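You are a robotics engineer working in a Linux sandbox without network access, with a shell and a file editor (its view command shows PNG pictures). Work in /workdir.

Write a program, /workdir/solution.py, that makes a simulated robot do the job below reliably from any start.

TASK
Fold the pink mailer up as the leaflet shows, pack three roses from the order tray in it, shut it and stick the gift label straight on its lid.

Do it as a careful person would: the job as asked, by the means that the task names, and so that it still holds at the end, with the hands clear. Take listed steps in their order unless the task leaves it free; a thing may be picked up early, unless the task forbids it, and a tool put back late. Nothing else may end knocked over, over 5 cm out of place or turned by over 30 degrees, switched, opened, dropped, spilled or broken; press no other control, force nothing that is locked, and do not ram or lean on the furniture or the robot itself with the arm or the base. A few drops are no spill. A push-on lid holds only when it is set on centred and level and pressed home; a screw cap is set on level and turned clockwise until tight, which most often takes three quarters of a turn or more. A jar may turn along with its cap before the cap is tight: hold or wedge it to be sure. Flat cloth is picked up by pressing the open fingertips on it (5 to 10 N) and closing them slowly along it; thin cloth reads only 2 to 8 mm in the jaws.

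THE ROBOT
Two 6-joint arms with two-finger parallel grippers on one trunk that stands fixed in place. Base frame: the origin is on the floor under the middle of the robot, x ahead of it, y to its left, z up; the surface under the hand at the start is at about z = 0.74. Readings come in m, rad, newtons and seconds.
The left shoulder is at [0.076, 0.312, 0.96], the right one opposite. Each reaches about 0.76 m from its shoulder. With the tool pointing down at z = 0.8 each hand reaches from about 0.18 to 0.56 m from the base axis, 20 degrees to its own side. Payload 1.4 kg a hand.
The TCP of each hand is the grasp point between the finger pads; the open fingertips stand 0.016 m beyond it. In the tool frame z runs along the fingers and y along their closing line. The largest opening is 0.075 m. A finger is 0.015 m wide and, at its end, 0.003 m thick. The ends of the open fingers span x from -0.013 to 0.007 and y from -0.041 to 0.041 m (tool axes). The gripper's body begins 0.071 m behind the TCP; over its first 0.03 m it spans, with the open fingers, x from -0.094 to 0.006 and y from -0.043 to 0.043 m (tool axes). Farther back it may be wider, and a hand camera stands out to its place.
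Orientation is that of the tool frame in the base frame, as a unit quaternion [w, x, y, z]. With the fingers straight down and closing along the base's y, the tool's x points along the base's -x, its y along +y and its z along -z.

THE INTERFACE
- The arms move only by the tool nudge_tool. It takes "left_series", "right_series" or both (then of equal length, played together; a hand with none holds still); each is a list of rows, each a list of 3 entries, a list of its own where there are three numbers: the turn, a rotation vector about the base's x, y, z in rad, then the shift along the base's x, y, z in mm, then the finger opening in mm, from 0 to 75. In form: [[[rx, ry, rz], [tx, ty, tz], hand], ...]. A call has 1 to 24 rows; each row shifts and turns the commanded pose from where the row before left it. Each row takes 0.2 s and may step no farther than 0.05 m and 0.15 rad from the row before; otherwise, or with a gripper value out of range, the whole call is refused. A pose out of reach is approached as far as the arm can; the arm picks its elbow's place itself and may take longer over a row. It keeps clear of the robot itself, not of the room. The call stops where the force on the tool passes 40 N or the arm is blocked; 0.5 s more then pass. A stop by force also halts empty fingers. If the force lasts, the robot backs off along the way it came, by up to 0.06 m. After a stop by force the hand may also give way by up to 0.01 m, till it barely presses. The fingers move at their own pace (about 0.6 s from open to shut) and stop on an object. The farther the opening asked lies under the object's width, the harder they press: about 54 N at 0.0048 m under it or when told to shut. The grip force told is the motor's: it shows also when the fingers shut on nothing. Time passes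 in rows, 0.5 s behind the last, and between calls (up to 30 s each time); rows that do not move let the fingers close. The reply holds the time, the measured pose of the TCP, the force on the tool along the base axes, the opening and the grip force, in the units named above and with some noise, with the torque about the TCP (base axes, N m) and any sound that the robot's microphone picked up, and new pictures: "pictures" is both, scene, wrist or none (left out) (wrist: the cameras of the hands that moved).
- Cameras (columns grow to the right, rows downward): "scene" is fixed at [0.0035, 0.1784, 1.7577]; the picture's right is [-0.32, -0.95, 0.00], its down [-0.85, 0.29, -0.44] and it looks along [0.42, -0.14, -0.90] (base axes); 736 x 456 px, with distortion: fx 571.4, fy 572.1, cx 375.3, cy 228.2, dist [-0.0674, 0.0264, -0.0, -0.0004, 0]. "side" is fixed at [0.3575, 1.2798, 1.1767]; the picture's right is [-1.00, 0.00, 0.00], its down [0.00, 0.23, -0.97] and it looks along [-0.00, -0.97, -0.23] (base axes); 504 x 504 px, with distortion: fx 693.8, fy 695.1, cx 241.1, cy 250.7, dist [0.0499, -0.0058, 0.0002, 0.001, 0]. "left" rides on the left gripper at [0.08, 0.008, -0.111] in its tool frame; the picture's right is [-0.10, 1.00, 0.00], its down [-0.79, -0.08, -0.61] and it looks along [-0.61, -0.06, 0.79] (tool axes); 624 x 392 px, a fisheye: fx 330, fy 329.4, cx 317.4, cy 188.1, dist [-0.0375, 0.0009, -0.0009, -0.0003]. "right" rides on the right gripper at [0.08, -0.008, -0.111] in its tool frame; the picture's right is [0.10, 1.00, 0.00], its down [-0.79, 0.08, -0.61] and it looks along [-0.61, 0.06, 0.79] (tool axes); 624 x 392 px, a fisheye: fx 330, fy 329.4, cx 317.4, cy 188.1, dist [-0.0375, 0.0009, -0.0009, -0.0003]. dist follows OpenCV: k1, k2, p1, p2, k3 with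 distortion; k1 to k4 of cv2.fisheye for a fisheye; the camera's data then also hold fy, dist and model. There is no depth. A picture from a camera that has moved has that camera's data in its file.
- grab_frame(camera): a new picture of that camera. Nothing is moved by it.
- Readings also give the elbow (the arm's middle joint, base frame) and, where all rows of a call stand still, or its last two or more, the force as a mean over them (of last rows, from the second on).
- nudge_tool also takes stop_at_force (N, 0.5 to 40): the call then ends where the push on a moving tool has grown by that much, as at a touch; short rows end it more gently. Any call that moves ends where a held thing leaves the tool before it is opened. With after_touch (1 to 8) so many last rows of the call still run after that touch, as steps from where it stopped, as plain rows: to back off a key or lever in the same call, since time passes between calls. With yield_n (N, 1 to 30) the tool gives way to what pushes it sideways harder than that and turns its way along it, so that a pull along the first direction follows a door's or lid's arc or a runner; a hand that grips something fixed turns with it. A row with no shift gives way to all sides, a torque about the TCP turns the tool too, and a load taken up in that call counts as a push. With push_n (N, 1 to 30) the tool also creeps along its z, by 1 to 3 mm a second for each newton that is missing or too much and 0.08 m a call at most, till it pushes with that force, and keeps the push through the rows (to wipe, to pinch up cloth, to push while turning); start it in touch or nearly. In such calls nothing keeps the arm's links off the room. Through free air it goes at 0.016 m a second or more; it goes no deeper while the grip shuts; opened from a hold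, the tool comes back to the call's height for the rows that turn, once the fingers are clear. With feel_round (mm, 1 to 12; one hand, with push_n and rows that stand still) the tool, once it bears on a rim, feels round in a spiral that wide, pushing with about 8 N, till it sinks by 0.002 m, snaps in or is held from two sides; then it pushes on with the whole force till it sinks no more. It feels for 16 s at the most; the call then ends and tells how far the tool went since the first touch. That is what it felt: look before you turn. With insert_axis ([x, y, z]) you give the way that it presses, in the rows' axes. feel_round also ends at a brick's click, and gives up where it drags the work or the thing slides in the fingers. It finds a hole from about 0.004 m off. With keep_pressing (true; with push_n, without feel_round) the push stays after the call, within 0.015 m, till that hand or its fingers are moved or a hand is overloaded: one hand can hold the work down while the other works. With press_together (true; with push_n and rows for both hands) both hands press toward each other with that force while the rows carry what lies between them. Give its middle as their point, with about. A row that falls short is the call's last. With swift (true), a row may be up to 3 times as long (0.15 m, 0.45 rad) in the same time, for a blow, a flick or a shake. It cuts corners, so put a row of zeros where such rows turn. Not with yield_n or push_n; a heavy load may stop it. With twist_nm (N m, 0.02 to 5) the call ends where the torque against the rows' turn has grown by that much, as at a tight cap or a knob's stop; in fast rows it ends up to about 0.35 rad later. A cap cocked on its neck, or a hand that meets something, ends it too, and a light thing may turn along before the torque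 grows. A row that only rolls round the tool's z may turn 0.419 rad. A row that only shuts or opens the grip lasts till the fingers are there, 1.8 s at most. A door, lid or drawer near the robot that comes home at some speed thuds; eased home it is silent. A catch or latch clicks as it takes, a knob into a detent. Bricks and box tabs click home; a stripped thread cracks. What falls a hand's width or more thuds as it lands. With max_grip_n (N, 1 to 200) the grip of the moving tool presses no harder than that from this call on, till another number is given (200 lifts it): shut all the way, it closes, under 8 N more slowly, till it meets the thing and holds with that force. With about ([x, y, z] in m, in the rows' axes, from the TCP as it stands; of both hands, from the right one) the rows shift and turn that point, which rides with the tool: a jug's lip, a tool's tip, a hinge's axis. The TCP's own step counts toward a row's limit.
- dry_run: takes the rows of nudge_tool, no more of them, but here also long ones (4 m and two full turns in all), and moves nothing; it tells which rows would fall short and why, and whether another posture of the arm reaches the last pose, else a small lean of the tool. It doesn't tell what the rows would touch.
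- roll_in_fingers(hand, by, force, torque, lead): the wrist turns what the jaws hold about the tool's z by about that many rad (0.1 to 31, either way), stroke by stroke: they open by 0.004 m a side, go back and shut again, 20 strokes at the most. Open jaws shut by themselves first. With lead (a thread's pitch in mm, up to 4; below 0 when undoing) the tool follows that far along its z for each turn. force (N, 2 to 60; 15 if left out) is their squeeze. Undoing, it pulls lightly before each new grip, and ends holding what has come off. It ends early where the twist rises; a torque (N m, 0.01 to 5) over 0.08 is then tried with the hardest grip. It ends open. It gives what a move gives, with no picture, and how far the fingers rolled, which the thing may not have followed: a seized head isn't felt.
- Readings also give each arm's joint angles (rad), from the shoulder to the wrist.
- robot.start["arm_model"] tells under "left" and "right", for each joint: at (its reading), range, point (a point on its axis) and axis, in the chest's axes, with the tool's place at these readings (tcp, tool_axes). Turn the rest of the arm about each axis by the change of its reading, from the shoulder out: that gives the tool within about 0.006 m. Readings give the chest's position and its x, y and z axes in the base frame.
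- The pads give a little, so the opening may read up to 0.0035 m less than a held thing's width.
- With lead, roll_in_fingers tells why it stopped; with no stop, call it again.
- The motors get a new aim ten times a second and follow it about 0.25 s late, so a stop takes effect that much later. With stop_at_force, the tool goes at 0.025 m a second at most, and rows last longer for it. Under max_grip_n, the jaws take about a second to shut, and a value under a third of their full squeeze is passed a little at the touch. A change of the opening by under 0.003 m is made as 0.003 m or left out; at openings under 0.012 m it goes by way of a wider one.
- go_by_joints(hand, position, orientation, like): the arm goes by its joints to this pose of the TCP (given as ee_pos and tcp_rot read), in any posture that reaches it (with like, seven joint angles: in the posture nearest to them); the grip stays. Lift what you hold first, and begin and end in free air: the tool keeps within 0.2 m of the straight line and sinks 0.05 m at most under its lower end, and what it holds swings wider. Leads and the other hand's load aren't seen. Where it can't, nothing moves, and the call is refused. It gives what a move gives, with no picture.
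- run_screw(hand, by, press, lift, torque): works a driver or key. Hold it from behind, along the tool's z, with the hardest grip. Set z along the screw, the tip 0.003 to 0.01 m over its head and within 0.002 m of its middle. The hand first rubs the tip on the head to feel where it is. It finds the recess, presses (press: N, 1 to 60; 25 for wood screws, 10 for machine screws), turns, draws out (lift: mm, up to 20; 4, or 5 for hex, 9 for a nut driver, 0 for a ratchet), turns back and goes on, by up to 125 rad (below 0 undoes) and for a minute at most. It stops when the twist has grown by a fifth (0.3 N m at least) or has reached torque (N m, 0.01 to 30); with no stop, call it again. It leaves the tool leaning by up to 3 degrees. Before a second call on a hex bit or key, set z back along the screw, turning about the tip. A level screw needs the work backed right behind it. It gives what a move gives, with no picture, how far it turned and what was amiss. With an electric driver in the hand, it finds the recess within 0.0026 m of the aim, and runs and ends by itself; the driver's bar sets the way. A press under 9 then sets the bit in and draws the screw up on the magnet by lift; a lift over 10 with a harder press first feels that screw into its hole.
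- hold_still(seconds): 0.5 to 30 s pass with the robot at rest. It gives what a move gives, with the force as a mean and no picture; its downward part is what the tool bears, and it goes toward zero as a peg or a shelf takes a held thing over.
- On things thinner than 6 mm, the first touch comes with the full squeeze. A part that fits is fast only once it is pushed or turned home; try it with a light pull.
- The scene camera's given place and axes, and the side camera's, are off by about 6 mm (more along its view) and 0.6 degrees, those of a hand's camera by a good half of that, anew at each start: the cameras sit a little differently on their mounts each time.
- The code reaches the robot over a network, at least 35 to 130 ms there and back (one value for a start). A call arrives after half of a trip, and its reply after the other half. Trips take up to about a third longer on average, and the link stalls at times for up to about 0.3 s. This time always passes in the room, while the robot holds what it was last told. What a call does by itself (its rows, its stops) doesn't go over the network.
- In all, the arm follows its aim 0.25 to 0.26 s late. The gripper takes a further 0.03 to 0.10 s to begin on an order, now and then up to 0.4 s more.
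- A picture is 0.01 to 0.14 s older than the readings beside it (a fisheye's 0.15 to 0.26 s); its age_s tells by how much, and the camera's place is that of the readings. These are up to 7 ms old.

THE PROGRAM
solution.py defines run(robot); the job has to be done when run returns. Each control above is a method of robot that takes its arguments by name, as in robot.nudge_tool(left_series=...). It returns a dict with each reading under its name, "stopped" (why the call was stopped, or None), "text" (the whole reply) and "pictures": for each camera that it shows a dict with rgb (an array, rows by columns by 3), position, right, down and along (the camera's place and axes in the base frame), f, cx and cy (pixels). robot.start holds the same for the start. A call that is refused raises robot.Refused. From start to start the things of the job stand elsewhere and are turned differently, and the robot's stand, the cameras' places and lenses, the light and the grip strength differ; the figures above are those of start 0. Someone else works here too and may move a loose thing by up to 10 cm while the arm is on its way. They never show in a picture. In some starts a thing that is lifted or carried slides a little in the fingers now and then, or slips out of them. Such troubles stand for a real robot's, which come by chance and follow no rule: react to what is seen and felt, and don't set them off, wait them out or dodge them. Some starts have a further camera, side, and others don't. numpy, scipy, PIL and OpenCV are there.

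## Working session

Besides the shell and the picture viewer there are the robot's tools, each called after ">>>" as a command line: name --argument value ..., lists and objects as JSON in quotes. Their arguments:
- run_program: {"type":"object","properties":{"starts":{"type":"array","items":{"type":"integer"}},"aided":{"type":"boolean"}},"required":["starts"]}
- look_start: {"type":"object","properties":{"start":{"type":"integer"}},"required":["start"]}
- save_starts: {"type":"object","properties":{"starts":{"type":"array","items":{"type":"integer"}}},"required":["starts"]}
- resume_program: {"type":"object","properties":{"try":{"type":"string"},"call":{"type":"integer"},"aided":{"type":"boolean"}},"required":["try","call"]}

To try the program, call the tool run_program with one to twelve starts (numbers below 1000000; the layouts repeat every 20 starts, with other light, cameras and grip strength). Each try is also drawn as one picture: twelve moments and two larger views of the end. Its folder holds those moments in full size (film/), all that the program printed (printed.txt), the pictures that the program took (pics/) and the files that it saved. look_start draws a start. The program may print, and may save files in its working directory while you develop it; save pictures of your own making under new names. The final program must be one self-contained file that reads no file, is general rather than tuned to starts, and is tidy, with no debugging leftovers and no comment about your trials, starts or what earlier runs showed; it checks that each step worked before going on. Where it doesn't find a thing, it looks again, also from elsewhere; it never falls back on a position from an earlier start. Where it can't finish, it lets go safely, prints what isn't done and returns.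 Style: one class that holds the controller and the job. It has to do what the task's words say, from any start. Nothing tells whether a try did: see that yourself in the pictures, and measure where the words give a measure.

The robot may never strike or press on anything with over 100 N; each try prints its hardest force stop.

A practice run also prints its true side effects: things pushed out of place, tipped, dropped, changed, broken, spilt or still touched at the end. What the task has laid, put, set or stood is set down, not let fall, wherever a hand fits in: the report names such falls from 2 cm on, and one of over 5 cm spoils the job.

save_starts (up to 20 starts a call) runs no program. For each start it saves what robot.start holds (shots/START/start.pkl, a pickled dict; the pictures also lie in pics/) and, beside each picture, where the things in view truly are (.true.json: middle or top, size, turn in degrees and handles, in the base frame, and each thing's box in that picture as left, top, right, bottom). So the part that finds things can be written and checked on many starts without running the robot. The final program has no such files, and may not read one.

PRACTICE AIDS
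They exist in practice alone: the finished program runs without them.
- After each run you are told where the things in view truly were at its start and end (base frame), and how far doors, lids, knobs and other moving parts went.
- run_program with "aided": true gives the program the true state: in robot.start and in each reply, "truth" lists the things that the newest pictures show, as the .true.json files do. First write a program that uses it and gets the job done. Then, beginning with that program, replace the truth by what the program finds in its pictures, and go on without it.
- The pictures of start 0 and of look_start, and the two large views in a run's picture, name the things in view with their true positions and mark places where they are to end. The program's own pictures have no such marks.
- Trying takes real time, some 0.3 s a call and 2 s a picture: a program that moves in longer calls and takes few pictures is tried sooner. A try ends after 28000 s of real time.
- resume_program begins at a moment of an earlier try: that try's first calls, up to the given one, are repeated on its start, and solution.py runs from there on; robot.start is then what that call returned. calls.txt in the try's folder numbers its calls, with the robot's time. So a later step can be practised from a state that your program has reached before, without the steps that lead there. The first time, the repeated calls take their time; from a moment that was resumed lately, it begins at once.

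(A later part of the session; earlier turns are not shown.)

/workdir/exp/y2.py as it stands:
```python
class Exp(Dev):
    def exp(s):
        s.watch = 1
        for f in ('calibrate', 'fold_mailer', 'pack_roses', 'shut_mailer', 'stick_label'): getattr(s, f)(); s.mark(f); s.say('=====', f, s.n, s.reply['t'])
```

```bash
cd /workdir && wc -l src/*.py exp/y2.py && cat src/a_head.py
```

```text
   445 src/a_head.py
   142 src/b_room.py
   311 src/c_see.py
   103 src/d_fit.py
   314 src/f_fold.py
   323 src/g_job.py
   121 src/z_dev.py
     4 exp/y2.py
  1763 total
"""Folds the pink mailer, packs three roses in it, shuts it and sticks the gift label on its lid.

Poses of the robot are in metres in the base frame. Places on the mailer are in millimetres in its own frame:
u toward the lid, v to the left, z up from the table. Angles of creases and of the hands are in degrees.
A hand's side is +1 (left) or -1 (right); its moves are written for the left hand and mirrored for the right.
"""
import re
from collections import namedtuple
from itertools import islice, product

import cv2
import numpy as np
from scipy.optimize import least_squares
from scipy.spatial.distance import cdist
from scipy.spatial.transform import Rotation

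LEFT, RIGHT = 1, -1
FRONT, BACK = -1, 1
NAME = {LEFT: 'left', RIGHT: 'right'}
TABLE = 0.74

# The arm: joint ranges, motor stiffness, give behind the encoders, and the tool and camera on the wrist.
DOWN = np.diag([-1., 1., -1.])
TOOL, CAMERA, SIGHT = np.array([[0.044, 0., 0.1663], [0.08, 0.008, -0.1107], [-0.3, 0., 0.95]])
JOINT_LOW = np.array([-2.5, -1.535, 0.45, -1.535, -1.535, -2.059])
JOINT_HIGH = np.array([2.5, 2.059, 3.054, 1.535, 1.535, 2.059])
STIFFNESS = np.array([80., 80., 80., 10., 10., 10.])
GIVE = np.array([.0005, .0006, .0006, .004, .005, .004])
USUAL_JOINTS, USUAL_LOAD = np.array([0, .7, 1.3, 1.1, 0, 0]), np.array([0, 8, 4.7, .4, 0, 0])
# How far each joint trails its command (usual value, spread): always, by friction, both with the load, by posture.
LAG = np.c_[np.zeros(6), [.006, .02, .015, .013, .01, .01], np.zeros(6), .09 / STIFFNESS, np.zeros(6)]
LAG_SPREAD = np.c_[[.008] * 6, [.005] * 6, .15 / STIFFNESS, .05 / STIFFNESS, [.004, .01, .01, .02, .01, .004]]
# Errors of the readings (usual value, spread): joint offsets, camera mount, sag, backlash, gains, stand.
ERROR = np.r_[np.zeros(18), -3.8e-3, -1.8e-3, -.7e-3, -1.2e-3, -1e-3, -1.4e-3, np.zeros(5), -.005, np.zeros(5)]
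ERROR_SPREAD = np.r_[.01, .02, .02, .04, .025, .025, [.003] * 3, [.005] * 3, 1e-5, .002, .002, .01, .02, 1e-5,
                     [.001] * 6, [.004] * 6, [.007] * 3, .02, .02]
# The hand as balls (x, y, height over the fingertips, radius; mm): one finger, with its pad at y = 0, and the rest.
FINGER = np.vstack([np.linspace((3, 1.5, 2, 2), (-7, 13, 66, 13), 8), np.linspace((-3, 1.5, 2, 2), (-38, 8, 42, 8), 7),
                    [(-55, 10, 55, 10), (-76, 13, 70, 13)]])
HAND = np.array([*product((-81, -56, -32, -7), (-30, 0, 30), (88,), (13,)), *product((-44,), (0,), (125, 155, 190), (32,)),
                 (81, 0, 134, 22), (50, 0, 135, 12), (20, 0, 135, 12)])
# Room that a thing takes up: its middle, its axes and its half sizes.
Block = namedtuple('Block', 'middle axes half')
TRUNK = Block(np.array([-0.1, 0., 0.4]), np.eye(3), np.array([0.265, 0.45, 0.455]))

# The mailer's panels: the panel it hangs on, the way it points when flat, and its crease's distance that way.
CREASES = {('wall', FRONT): ('base', (-1, 0), 54.), ('wall', BACK): ('base', (1, 0), 54.),
           'lid': (('wall', BACK), (1, 0), 111.3), 'tuck': ('lid', (1, 0), 215.5)}
for _side in (LEFT, RIGHT):
    CREASES.update({('ear', FRONT, _side): (('wall', FRONT), (0, _side), 85.),
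                    ('ear', BACK, _side): (('wall', BACK), (0, _side), 85.),
                    ('outer', _side): ('base', (0, _side), 88.3),
                    ('top', _side): (('outer', _side), (0, _side), 145.3),
                    ('inner', _side): (('top', _side), (0, _side), 152.1),
                    ('wing', _side): ('lid', (0, _side), 76.4)})
# Their outlines on the flat blank: the left halves of the middle panels, and the panels on the left.
HALVES = {'base': [(-54, 88.3), (54, 88.3)], ('wall', BACK): [(54, 85), (111.3, 85)],
          ('wall', FRONT): [(-101, 4), (-110.7, 11), (-110.7, 85), (-54, 85)], 'lid': [(111.3, 76.4), (215.5, 76.4)],
          'tuck': [(215.5, 73), (247, 72), (256, 69), (263, 62), (266.5, 52)]}
OUTLINE = {panel: np.array(half + [(u, -v) for u, v in half[::-1]]) for panel, half in HALVES.items()}
for _side in (LEFT, RIGHT):
    _ear = [(56.5, 85), (60, 134.5), (92, 134.5), (107, 110), (109, 85)]
    for _panel, _corners in {('ear', BACK): _ear, ('ear', FRONT): [(-u, v) for u, v in _ear[::-1]],
                             ('outer',): [(-55, 88.3), (-55, 145.3), (55, 145.3), (55, 88.3)],
                             ('top',): [(-51, 145.3), (-51, 152.1), (51, 152.1), (51, 145.3)],
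                             ('inner',): [(-51, 152.1), (-48.5, 207), (48.5, 207), (51, 152.1)],
                             ('wing',): [(113, 76.4), (121, 96), (136, 111), (158, 125), (192, 125), (207, 76.4)]}.items():
        OUTLINE[(*_panel, _side)] = np.array(_corners[::_side]) * [1., _side]
# Points round every panel, each with one just within it and one just ahead; their panels; whether the card is cut there.
_points, PANEL_MAP = [], np.full((600, 600), 255, np.uint8)
for _number, _corners in enumerate(OUTLINE.values()):
    cv2.fillPoly(PANEL_MAP, [np.int32(_corners + 300)], _number)
    for _ends in np.stack([_corners, np.roll(_corners, -1, 0)], 1):
        _length = np.linalg.norm(_ends[1] - _ends[0])
        _u, _v = (_ends[1] - _ends[0]) / _length
        _cut = not any(np.allclose(_ends @ way, distance) for _, way, distance in CREASES.values())
        for _point in np.linspace(*_ends, 2 * round(_length / 5) + 1)[1::2] + (0 if _cut else (-_v, _u)):
            _points.append((np.r_[_point, 0] + [(0, 0, 0), (2 * _v, -2 * _u, 0), (_u, _v, 0)], _number, _cut))
EDGE, EDGE_PANEL, EDGE_CUT = (np.stack(column, np.ndim(column[0]) // 2) for column in zip(*_points))
# How far (mm, degrees) the mailer may have changed unasked between two looks, and a camera (m, rad) may be off.
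DRIFT, CAMERA_PLAY = {'u': 10, 'v': 10, 'turn': 5, 'tilt': 0.2, 'lift': 0.2, 'wall': 3, 'ear': 3}, np.repeat([0.001, 0.004], 3)

# The left half of the flat blank's rim, and the sides of the slots in it, each with the card on its right.
RIM = [[(-110.7, 11), (-110.7, 85), (-109, 85), (-107, 110), (-92, 134.5), (-60, 134.5), (-55, 134.5), (-55, 145.3),
        (-51, 145.3), (-51, 152), (-48.5, 207), (48.5, 207), (51, 152), (51, 145.3), (55, 145.3), (55, 134.5),
        (60, 134.5), (92, 134.5), (107, 110), (109, 85), (114, 82), (121, 96), (136, 111), (158, 125), (192, 125),
        (207, 78), (215.5, 77.5), (215.5, 73), (247, 72), (256, 69), (263, 62), (266.5, 52), (266.5, 0)],
       [(17, 79.2), (39, 79.2)], [(39, 83.8), (17, 83.8)], [(-39, 79.2), (-17, 79.2)], [(-17, 83.8), (-39, 83.8)]]
LABEL_HEIGHT, LABEL_PLACE = 0.075, (2, -18, 58)
# Where a hand holds the blank down: the point, the hand's turn and the force.
ON_BASE, ON_FLAP = ((25, 15, 3), (0, -20, 30), 20), ((-20, 132, 3), (0, 0, 35), 25)
ON_RIDGE, ON_LEAF = ((0, 85.5, 61), (75, -15, 30), 12), ((0, 80, 61), (75, -15, 30), 20)
# Where the roses are to stand (u, v), with the spin and the lean of the hand that sets them there.
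SLOTS = [(25, 0, 0, 45), (-3, -43, -115, 25), (-3, 43, -65, 25)]
# The stages (u, z) in which the label's near end is peeled off the feeder, and laid on the lid.
PEEL, LAY = [(-24, 9), (-22, 17), (-18, 28), (-13, 45), (-13, 80)], [(-20, 70), (-19, 42), (-19, 35), (-23, 22), (-26, 11)]

# A picture with its camera's data, where that camera truly is, and the pixels that the robot hides.
View = namedtuple('View', 'picture position axes hidden', defaults=[None])
# Points on the panels' edges in a picture, the way out of the panel, the length in sight at each; the silhouette.
Edges = namedtuple('Edges', 'pixels outward length shape')
# A point of a hand's path: where the fingertip is, the tool's axes, the opening, the force that it exerts,
# which fingertip is meant (+1 or -1 along the tool's y, 0 for their middle), and the mm per row on the way there.
Way = namedtuple('Way', 'point axes gap force finger speed')


class Packer:
    """The controller and the job."""

    class Failed(Exception):
        """A step could not be done."""

    def __init__(self, robot):
        self.robot = robot
        self.reply = robot.start
        self.error = {side: ERROR.copy() for side in NAME}
        self.random = np.random.default_rng(0)
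        self.lag, self.rests = {side: LAG.copy() for side in NAME}, {side: [] for side in NAME}
        self.command, self.aim, self.heading, self.way, self.opening = {}, {}, {}, {}, {}
        self.offset, self.load = {side: np.zeros(3) for side in NAME}, dict.fromkeys(NAME, 0)
        for side in NAME:
            self.opening[side] = self.gap(side)
            self.resync(side)
        self.origin, self.yaw = np.array([0., 0., TABLE]), 0.
        self.fold = dict.fromkeys([*CREASES, 'tilt', 'lift'], 0.)
        self.things = {'trunk': TRUNK}
        self.clicks = self.packed = 0
        self.scene_camera = self.label = self.front_limit = None
        self.roses = []

    # ------------------------------------------------------------------ kinematics

    @staticmethod
    def rot(axis, angle):
        """Rotations by these angles (rad) about the axis of that index."""
        turn, a, b = np.zeros((*np.shape(angle), 3, 3)), (axis + 1) % 3, (axis + 2) % 3
        turn[..., axis, axis] = 1
        turn[..., a, a] = turn[..., b, b] = np.cos(angle)
        turn[..., a, b], turn[..., b, a] = -np.sin(angle), np.sin(angle)
        return turn

    @staticmethod
    def unit(degrees):
        return np.cos(np.radians(degrees)), np.sin(np.radians(degrees))

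    @staticmethod
    def matrix(vector):
        return cv2.Rodrigues(np.array(vector, float))[0]

    @staticmethod
    def vector(matrix):
        return Rotation.from_matrix(matrix).as_rotvec()

    @staticmethod
    def shoulder(side):
        return np.array([0.06, 0.3 * side, 0.96])

    def chain(self, side, q):
        """The TCP, the tool's axes, and each joint's axis and a point on it, for one or many postures."""
        turn, lift, bend, pitch, yaw, roll = np.moveaxis(q, -1, 0)
        turn = self.rot(2, turn)
        pitch = turn @ self.rot(1, lift + bend + pitch - np.pi)
        upper = self.shoulder(side) + turn @ [0.02, 0, 0]
        elbow = upper + turn @ self.rot(1, lift) @ [0, 0, 0.264]
        fore = elbow + turn @ self.rot(1, lift + bend - np.pi / 2) @ [0.245, 0, 0.06]
        wrist = fore - 0.074 * pitch[..., 2]
        axes = pitch @ self.rot(0, yaw) @ self.rot(2, roll) @ DOWN
        return (wrist + axes @ TOOL, axes, np.stack([turn[..., 2], *[turn[..., 1]] * 3, pitch[..., 0], -axes[..., 2]], -2),
                np.stack([0 * upper + self.shoulder(side), upper, elbow, fore, wrist, wrist], -2))

    def solve(self, side, tcp, axes):
        """Joint angles for poses of the TCP (any leading dimensions); a stretched elbow where out of reach."""
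        wrist = tcp - axes @ TOOL - self.shoulder(side)
        turn = np.arctan2(wrist[..., 1], wrist[..., 0])
        c, s = np.cos(turn)[..., None], np.sin(turn)[..., None]
        m = axes @ DOWN
        ahead, across = c * m[..., 0, :] + s * m[..., 1, :], c * m[..., 1, :] - s * m[..., 0, :]
        pitch = np.arctan2(ahead[..., 2], m[..., 2, 2])
        x = np.hypot(wrist[..., 0], wrist[..., 1]) - 0.02 + 0.074 * np.sin(pitch)
        z = wrist[..., 2] + 0.074 * np.cos(pitch)
        upper, fore = 0.264, np.hypot(0.245, 0.06)
        bend = np.arccos(np.clip((x * x + z * z - upper ** 2 - fore ** 2) / (2 * upper * fore), -1, 0.974))
        lift = np.arctan2(x, z) - np.arctan2(fore * np.sin(bend), upper + fore * np.cos(bend))
        elbow = bend + np.arctan2(0.06, 0.245)
        return np.stack([turn, lift, elbow, pitch + np.pi - lift - elbow, -np.arcsin(np.clip(across[..., 2], -1, 1)),
                         np.arctan2(across[..., 0], across[..., 1])], -1)

    def jacobian(self, side, q):
        tcp, _, axis, point = self.chain(side, q)
        return np.hstack([np.cross(axis, tcp - point), axis]).T

    def weight(self, side, q):
        """Torque of the arm's weight about each joint."""
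        _, axes, axis, p = self.chain(side, q)
        middle = np.array([p[0], (p[1] + p[2]) / 2, (p[2] + p[3]) / 2, 0.2 * p[3] + 0.8 * p[4], p[4],
                           p[4] + axes @ [0.01, 0, 0.08]])
        mass = np.array([0, 1.47, 0.98, 0.47, 0.4, 0.6])[:, None]
        lever = np.cumsum((mass * middle)[::-1], 0)[::-1] - np.cumsum(mass[::-1], 0)[::-1] * p
        return 9.81 * (axis[:, 1] * lever[:, 0] - axis[:, 0] * lever[:, 1])

    def lag_terms(self, side, q, heading):
        load = self.weight(side, q)
        return np.c_[np.ones(6), heading * np.ones(6), load - USUAL_LOAD, heading * (np.abs(load) - USUAL_LOAD),
                     q - USUAL_JOINTS]

    def trail(self, side, q, heading):
        """How far the joints stay behind their commands when they last went this way (+1 or -1)."""
        return (self.lag_terms(side, q, heading) * self.lag[side]).sum(1)

    def learn_lag(self, side):
        """Fits the joints' lag anew to where the arm has lately come to rest in free air."""
        q = self.joints(side)
        self.rests[side].append((self.lag_terms(side, q, self.heading[side]), self.solve(side, *self.command[side]) - q))
        terms, lags = map(np.array, zip(*self.rests[side]))
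        trust = 0.98 ** np.arange(len(lags))[::-1, None] * np.abs(terms[..., 1]) / 0.004
        for j in range(6):
            rows = np.vstack([terms[:, j] * trust[:, j, None], np.diag(1 / LAG_SPREAD[j])])
            self.lag[side][j] = np.linalg.lstsq(rows, np.r_[lags[:, j] * trust[:, j], LAG[j] / LAG_SPREAD[j]], None)[0]

    def true_tool(self, side, q, heading, error):
        """Where the tool truly is at these readings."""
        q = (q + error[:6] + error[12:18] * self.weight(side, q) + error[18:24] * heading
             + error[24:30] * (q - USUAL_JOINTS))
        tcp, axes = self.chain(side, q)[:2]
        tilt = self.rot(0, error[33]) @ self.rot(1, error[34])
        return tilt @ (tcp - self.shoulder(side)) + self.shoulder(side) + error[30:33], tilt @ axes

    def true_camera(self, side, q, heading, error):
        tcp, axes = self.true_tool(side, q, heading, error)
        mount = self.rot(2, np.pi / 2 + 0.0982 * side) @ self.rot(0, -0.6593)
        return tcp + axes @ (error[6:9] + CAMERA * [1, side, 1]), axes @ self.matrix(error[9:12]) @ mount

    def joints_for(self, side, tcp, axes, heading):
        """The readings at which the tool truly has this pose."""
        ask, ask_axes = tcp, axes
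        for _ in range(3):
            got, got_axes = self.true_tool(side, self.solve(side, ask, ask_axes), heading, self.error[side])
            ask, ask_axes = ask + tcp - got, axes @ got_axes.T @ ask_axes
        return self.solve(side, ask, ask_axes)

    # ------------------------------------------------------------------ readings

    def joints(self, side):
        r = self.reply[NAME[side] + '_joint angles']
        return np.array([-side * r[0], r[1], r[3], r[4], side * (r[5] - np.pi / 2), side * r[6]])

    def gap(self, side):
        return self.reply[NAME[side] + '_finger_gap'] * 1000

    def reading(self, side):
        """The joints' angles and their commands."""
        return self.joints(side), self.solve(side, *self.command[side])

    def strain(self, side, q, command):
        """The joint angles less what the load bends them by, and where each joint stands in its play."""
        ahead, behind = self.trail(side, q, 1), self.trail(side, q, -1)
        lag, friction = command - q - (ahead + behind) / 2, np.maximum(0.6 * (ahead - behind), 0.003)
        heading = np.clip(lag / friction, -1, 1)
        return q - (lag - heading * friction) * STIFFNESS * GIVE, heading

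    def tool(self, side):
        return self.true_tool(side, *self.strain(side, *self.reading(side)), self.error[side])

    def tip(self, side):
        """Where the working fingertip is, in the mailer's frame."""
        tcp, axes = self.tool(side)
        return self.to_mailer(tcp + axes @ [0, self.way[side].finger * self.gap(side) / 2000, 0.016])

    def to_base(self, point):
        return self.origin + np.asarray(point, float) @ self.rot(2, self.yaw).T / 1000

    def to_mailer(self, point):
        return (point - self.origin) @ self.rot(2, self.yaw) * 1000

    # ------------------------------------------------------------------ motion

    def at(self, side, point, turn=(0, 0, 0), gap=0, force=(0, 0, 0), finger=0, speed=30):
        """A Way in the mailer's frame; turn is the hand's spin and its lean toward +u and toward its own side."""
        frame, mirror = self.rot(2, self.yaw), np.array([1., side, 1.])
        spin, back, out = np.radians(turn)
        axes = frame @ self.matrix([-side * out, back, 0]) @ self.rot(2, side * spin) @ DOWN
        return Way(self.to_base(mirror * point), axes, gap, frame @ (mirror * force), side * finger, speed)

    def posture(self, side, q, gap=0):
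        tcp, axes = self.chain(side, q)[:2]
        return Way(tcp + 0.016 * axes[:, 2], axes, gap, np.zeros(3), 0, 35)

    @staticmethod
    def tcp(way):
        return way.point - way.axes @ [0, way.finger * way.gap / 2000, 0.016]

    def turned(self, way, axis, angle, pivot):
        """This Way, turned about an axis of the mailer's frame through the pivot."""
        frame = self.rot(2, self.yaw)
        turn, pivot = frame @ self.rot(axis, np.radians(angle)) @ frame.T, self.to_base(pivot)
        return way._replace(point=pivot + turn @ (way.point - pivot), axes=turn @ way.axes, force=turn @ way.force)

    @staticmethod
    def eased(way, rise=0., speed=6):
        """This Way without its force, and higher by so many mm."""
        return way._replace(point=way.point + [0, 0, rise / 1000], force=np.zeros(3), speed=speed)

    def shifted(self, way, shift):
        return way._replace(point=way.point + self.to_base(shift) - self.origin)

    @staticmethod
    def drawn(way, distance, speed=20):
        """This Way, drawn back along the fingers."""
        return way._replace(point=way.point - way.axes[:, 2] * distance / 1000, speed=speed)

    def resync(self, side):
        """Takes the measured pose as the commanded one, as the robot does at the start and after a stop."""
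        q = self.joints(side)
        self.command[side] = (np.array(self.reply[NAME[side] + '_ee_pos']), self.chain(side, q)[1])
        self.aim[side], self.heading[side] = q, np.zeros(6)
        self.restart_path(side)

    def restart_path(self, side):
        tcp, axes = self.true_tool(side, self.aim[side], self.heading[side], self.error[side])
        self.way[side] = Way(tcp + 0.016 * axes[:, 2], axes, self.opening[side], np.zeros(3), 0, 30)

    def between(self, a, b, share):
        point, gap, force, finger = (x + (y - x) * share for x, y in
                                     ((a.point, b.point), (a.gap, b.gap), (a.force, b.force), (a.finger, b.finger)))
        return Way(point, self.matrix(self.vector(b.axes @ a.axes.T) * share) @ a.axes, gap, force, finger, b.speed)

    def row_count(self, a, b):
        turn = np.linalg.norm(self.vector(b.axes @ a.axes.T))
        return int(np.ceil(max(np.linalg.norm(b.point - a.point) * 1000 / b.speed, turn / min(0.13, 0.015 * b.speed),
                               np.linalg.norm(b.force - a.force) / 3, 0.1)))

    def sample(self, paths):
        """Cuts the hands' paths into rows that are played together, easing into the last point."""
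        steps, last = [], dict(self.way)
        legs = max(map(len, paths.values()))
        for k in range(legs):
            goal = {side: path[min(k, len(path) - 1)] for side, path in paths.items()}
            count = max(self.row_count(last[side], goal[side]) for side in paths)
            shares = np.arange(1., count + 1)
            if k == legs - 1 and count > 1 and max(way.speed for way in goal.values()) > 8:
                shares = np.r_[shares[:-1], count - 0.45, count - 0.15, count]
            steps += [{side: self.between(last[side], goal[side], share / count) for side in paths}
                      for share in shares]
            last = goal
        return steps

    def bend(self, side, q, way):
        """How far the joints give under the force of this Way."""
        torque = self.jacobian(side, q).T @ np.r_[way.force, np.cross(way.point - self.tcp(way), way.force)]
        return torque * (1 / STIFFNESS + GIVE)

    def within_reach(self, side, way):
        """This Way, with the hand leaned and spun as far as the joints' ranges and the trunk make it necessary."""
        for _ in range(60):
            q = self.joints_for(side, self.tcp(way), way.axes, 0)
            over = q - np.clip(q, JOINT_LOW + 0.03, JOINT_HIGH - 0.03)
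            if over.any():
                lean = -0.02 * np.sign(1 if over[2] < 0 else over[3]) * np.array([-np.sin(q[0]), np.cos(q[0]), 0])
            elif self.off_blocks(self.balls(side, q + self.bend(side, q, way), way.gap), [TRUNK]) < 9:
                lean = (0, 0.02, 0)
            else:
                break
            way = way._replace(axes=self.matrix(lean) @ way.axes @ self.rot(2, 0.02 * np.sign(over[5])))
        return way

    def drive(self, side, way, state, final):
        """The command that puts the soft arm on this Way: led by the joints' friction and by the force asked."""
        aim, heading, _, opening, _ = state
        way = self.within_reach(side, way)
        if abs(way.gap - opening) >= 3 and (way.gap >= 12 or way.gap == 0 or final):
            opening = way.gap
        q = self.joints_for(side, self.tcp(way) + self.offset[side], way.axes, heading)
        new_heading = np.clip(heading + (q - aim) / 0.002, -1, 1)
        q = q - self.error[side][18:24] * (new_heading - heading)
        lead = self.trail(side, q, new_heading) + self.bend(side, q, way)
        command = self.chain(side, np.clip(q + lead, JOINT_LOW + 0.01, JOINT_HIGH - 0.01))[:2]
        return q, new_heading, command, opening, way

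    def rows_for(self, steps):
        """Yields the rows of nudge_tool for these steps, each with the steps done and the hands' state after it."""
        state = {side: (self.aim[side], self.heading[side], self.command[side], self.opening[side], self.way[side])
                 for side in steps[0]}
        for number, step in enumerate(steps):
            new = {side: self.drive(side, way, state[side], way.gap == steps[-1][side].gap)
                   for side, way in step.items()}
            shift = {side: new[side][2][0] - state[side][2][0] for side in step}
            turn = {side: self.vector(new[side][2][1] @ state[side][2][1].T) for side in step}
            parts = int(np.ceil(max(max(np.linalg.norm(shift[side]) / 0.049, np.linalg.norm(turn[side]) / 0.148, 0.1)
                                    for side in step)))
            for share in np.arange(1, parts + 1) / parts:
                row, after = {}, {}
                for side in step:
                    tcp, axes = state[side][2]
                    command = (tcp + shift[side] * share, self.matrix(turn[side] * share) @ axes)
                    row[side] = [(turn[side] / parts).tolist(), (shift[side] * 1000 / parts).tolist(),
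                                 float(np.clip(new[side][3], 0, 75))]
                    after[side] = (*new[side][:2], command, *new[side][3:])
                yield row, number + share, after
            state = new

    def fall_short(self, side, row, distance, angle):
        """Takes back the part of a row that the robot has left undone to keep clear of itself."""
        turn, shift = np.array(row[0]), np.array(row[1]) / 1000
        share = np.hypot(distance, 0.05 * angle) / max(np.linalg.norm([shift, 0.05 * turn]), 1e-4)
        tcp, axes = self.command[side]
        self.command[side] = tcp - share * shift, self.matrix(-share * turn) @ axes

    def move(self, paths, hold=0, **options):
        """Plays the paths ({side: Ways}) together; card that slides out of the fingers, or one jolt, does not end them."""
        steps = self.sample(paths)
        steps, bumps = steps + steps[-1:] * hold, 0
        while steps:
            rows, done, states = zip(*islice(self.rows_for(steps), 24))
            resting = {side: self.way[side] for side in NAME if side not in paths}
            self.reply = self.robot.nudge_tool(
                **{NAME[side] + '_series': [row[side] for row in rows] for side in steps[0]}, **options)
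            text, stop = self.reply['text'], self.reply['stopped']
            self.clicks += text.count('click')
            last = min([len(rows), *map(int, re.findall(r'row (\d+)', text))]) - 1
            for side, state in states[last].items():
                self.aim[side], self.heading[side], self.command[side], self.opening[side], self.way[side] = state
                for miss in re.findall(NAME[side] + r' hand out of reach.*?short by (\S+) m and (\S+) rad', text):
                    self.fall_short(side, rows[last][side], *map(float, miss))
                    done = np.ceil(done)
            if stop:
                for side in NAME:
                    self.resync(side)
                bumps += 'left the tool' not in stop
                if bumps > 1:
                    raise self.Failed('an arm has met something')
                steps, done = [{**resting, **step} for step in steps], np.ceil(done) - 1
            steps = steps[int(done[last]):]

    def go(self, side, *ways, **options):
        self.move({side: list(ways)}, **options)

    def wait(self, seconds):
        self.reply = self.robot.hold_still(seconds=seconds)

    def settle(self, side):
        """Leads the hand by what it has come to rest off its Way, till its next journey."""
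        miss = self.way[side].point - self.to_base(self.tip(side))
        if 0.0035 < np.linalg.norm(miss) < 0.015:
            self.offset[side] = self.offset[side] + 0.6 * miss
            self.go(side, self.way[side], hold=1)
```

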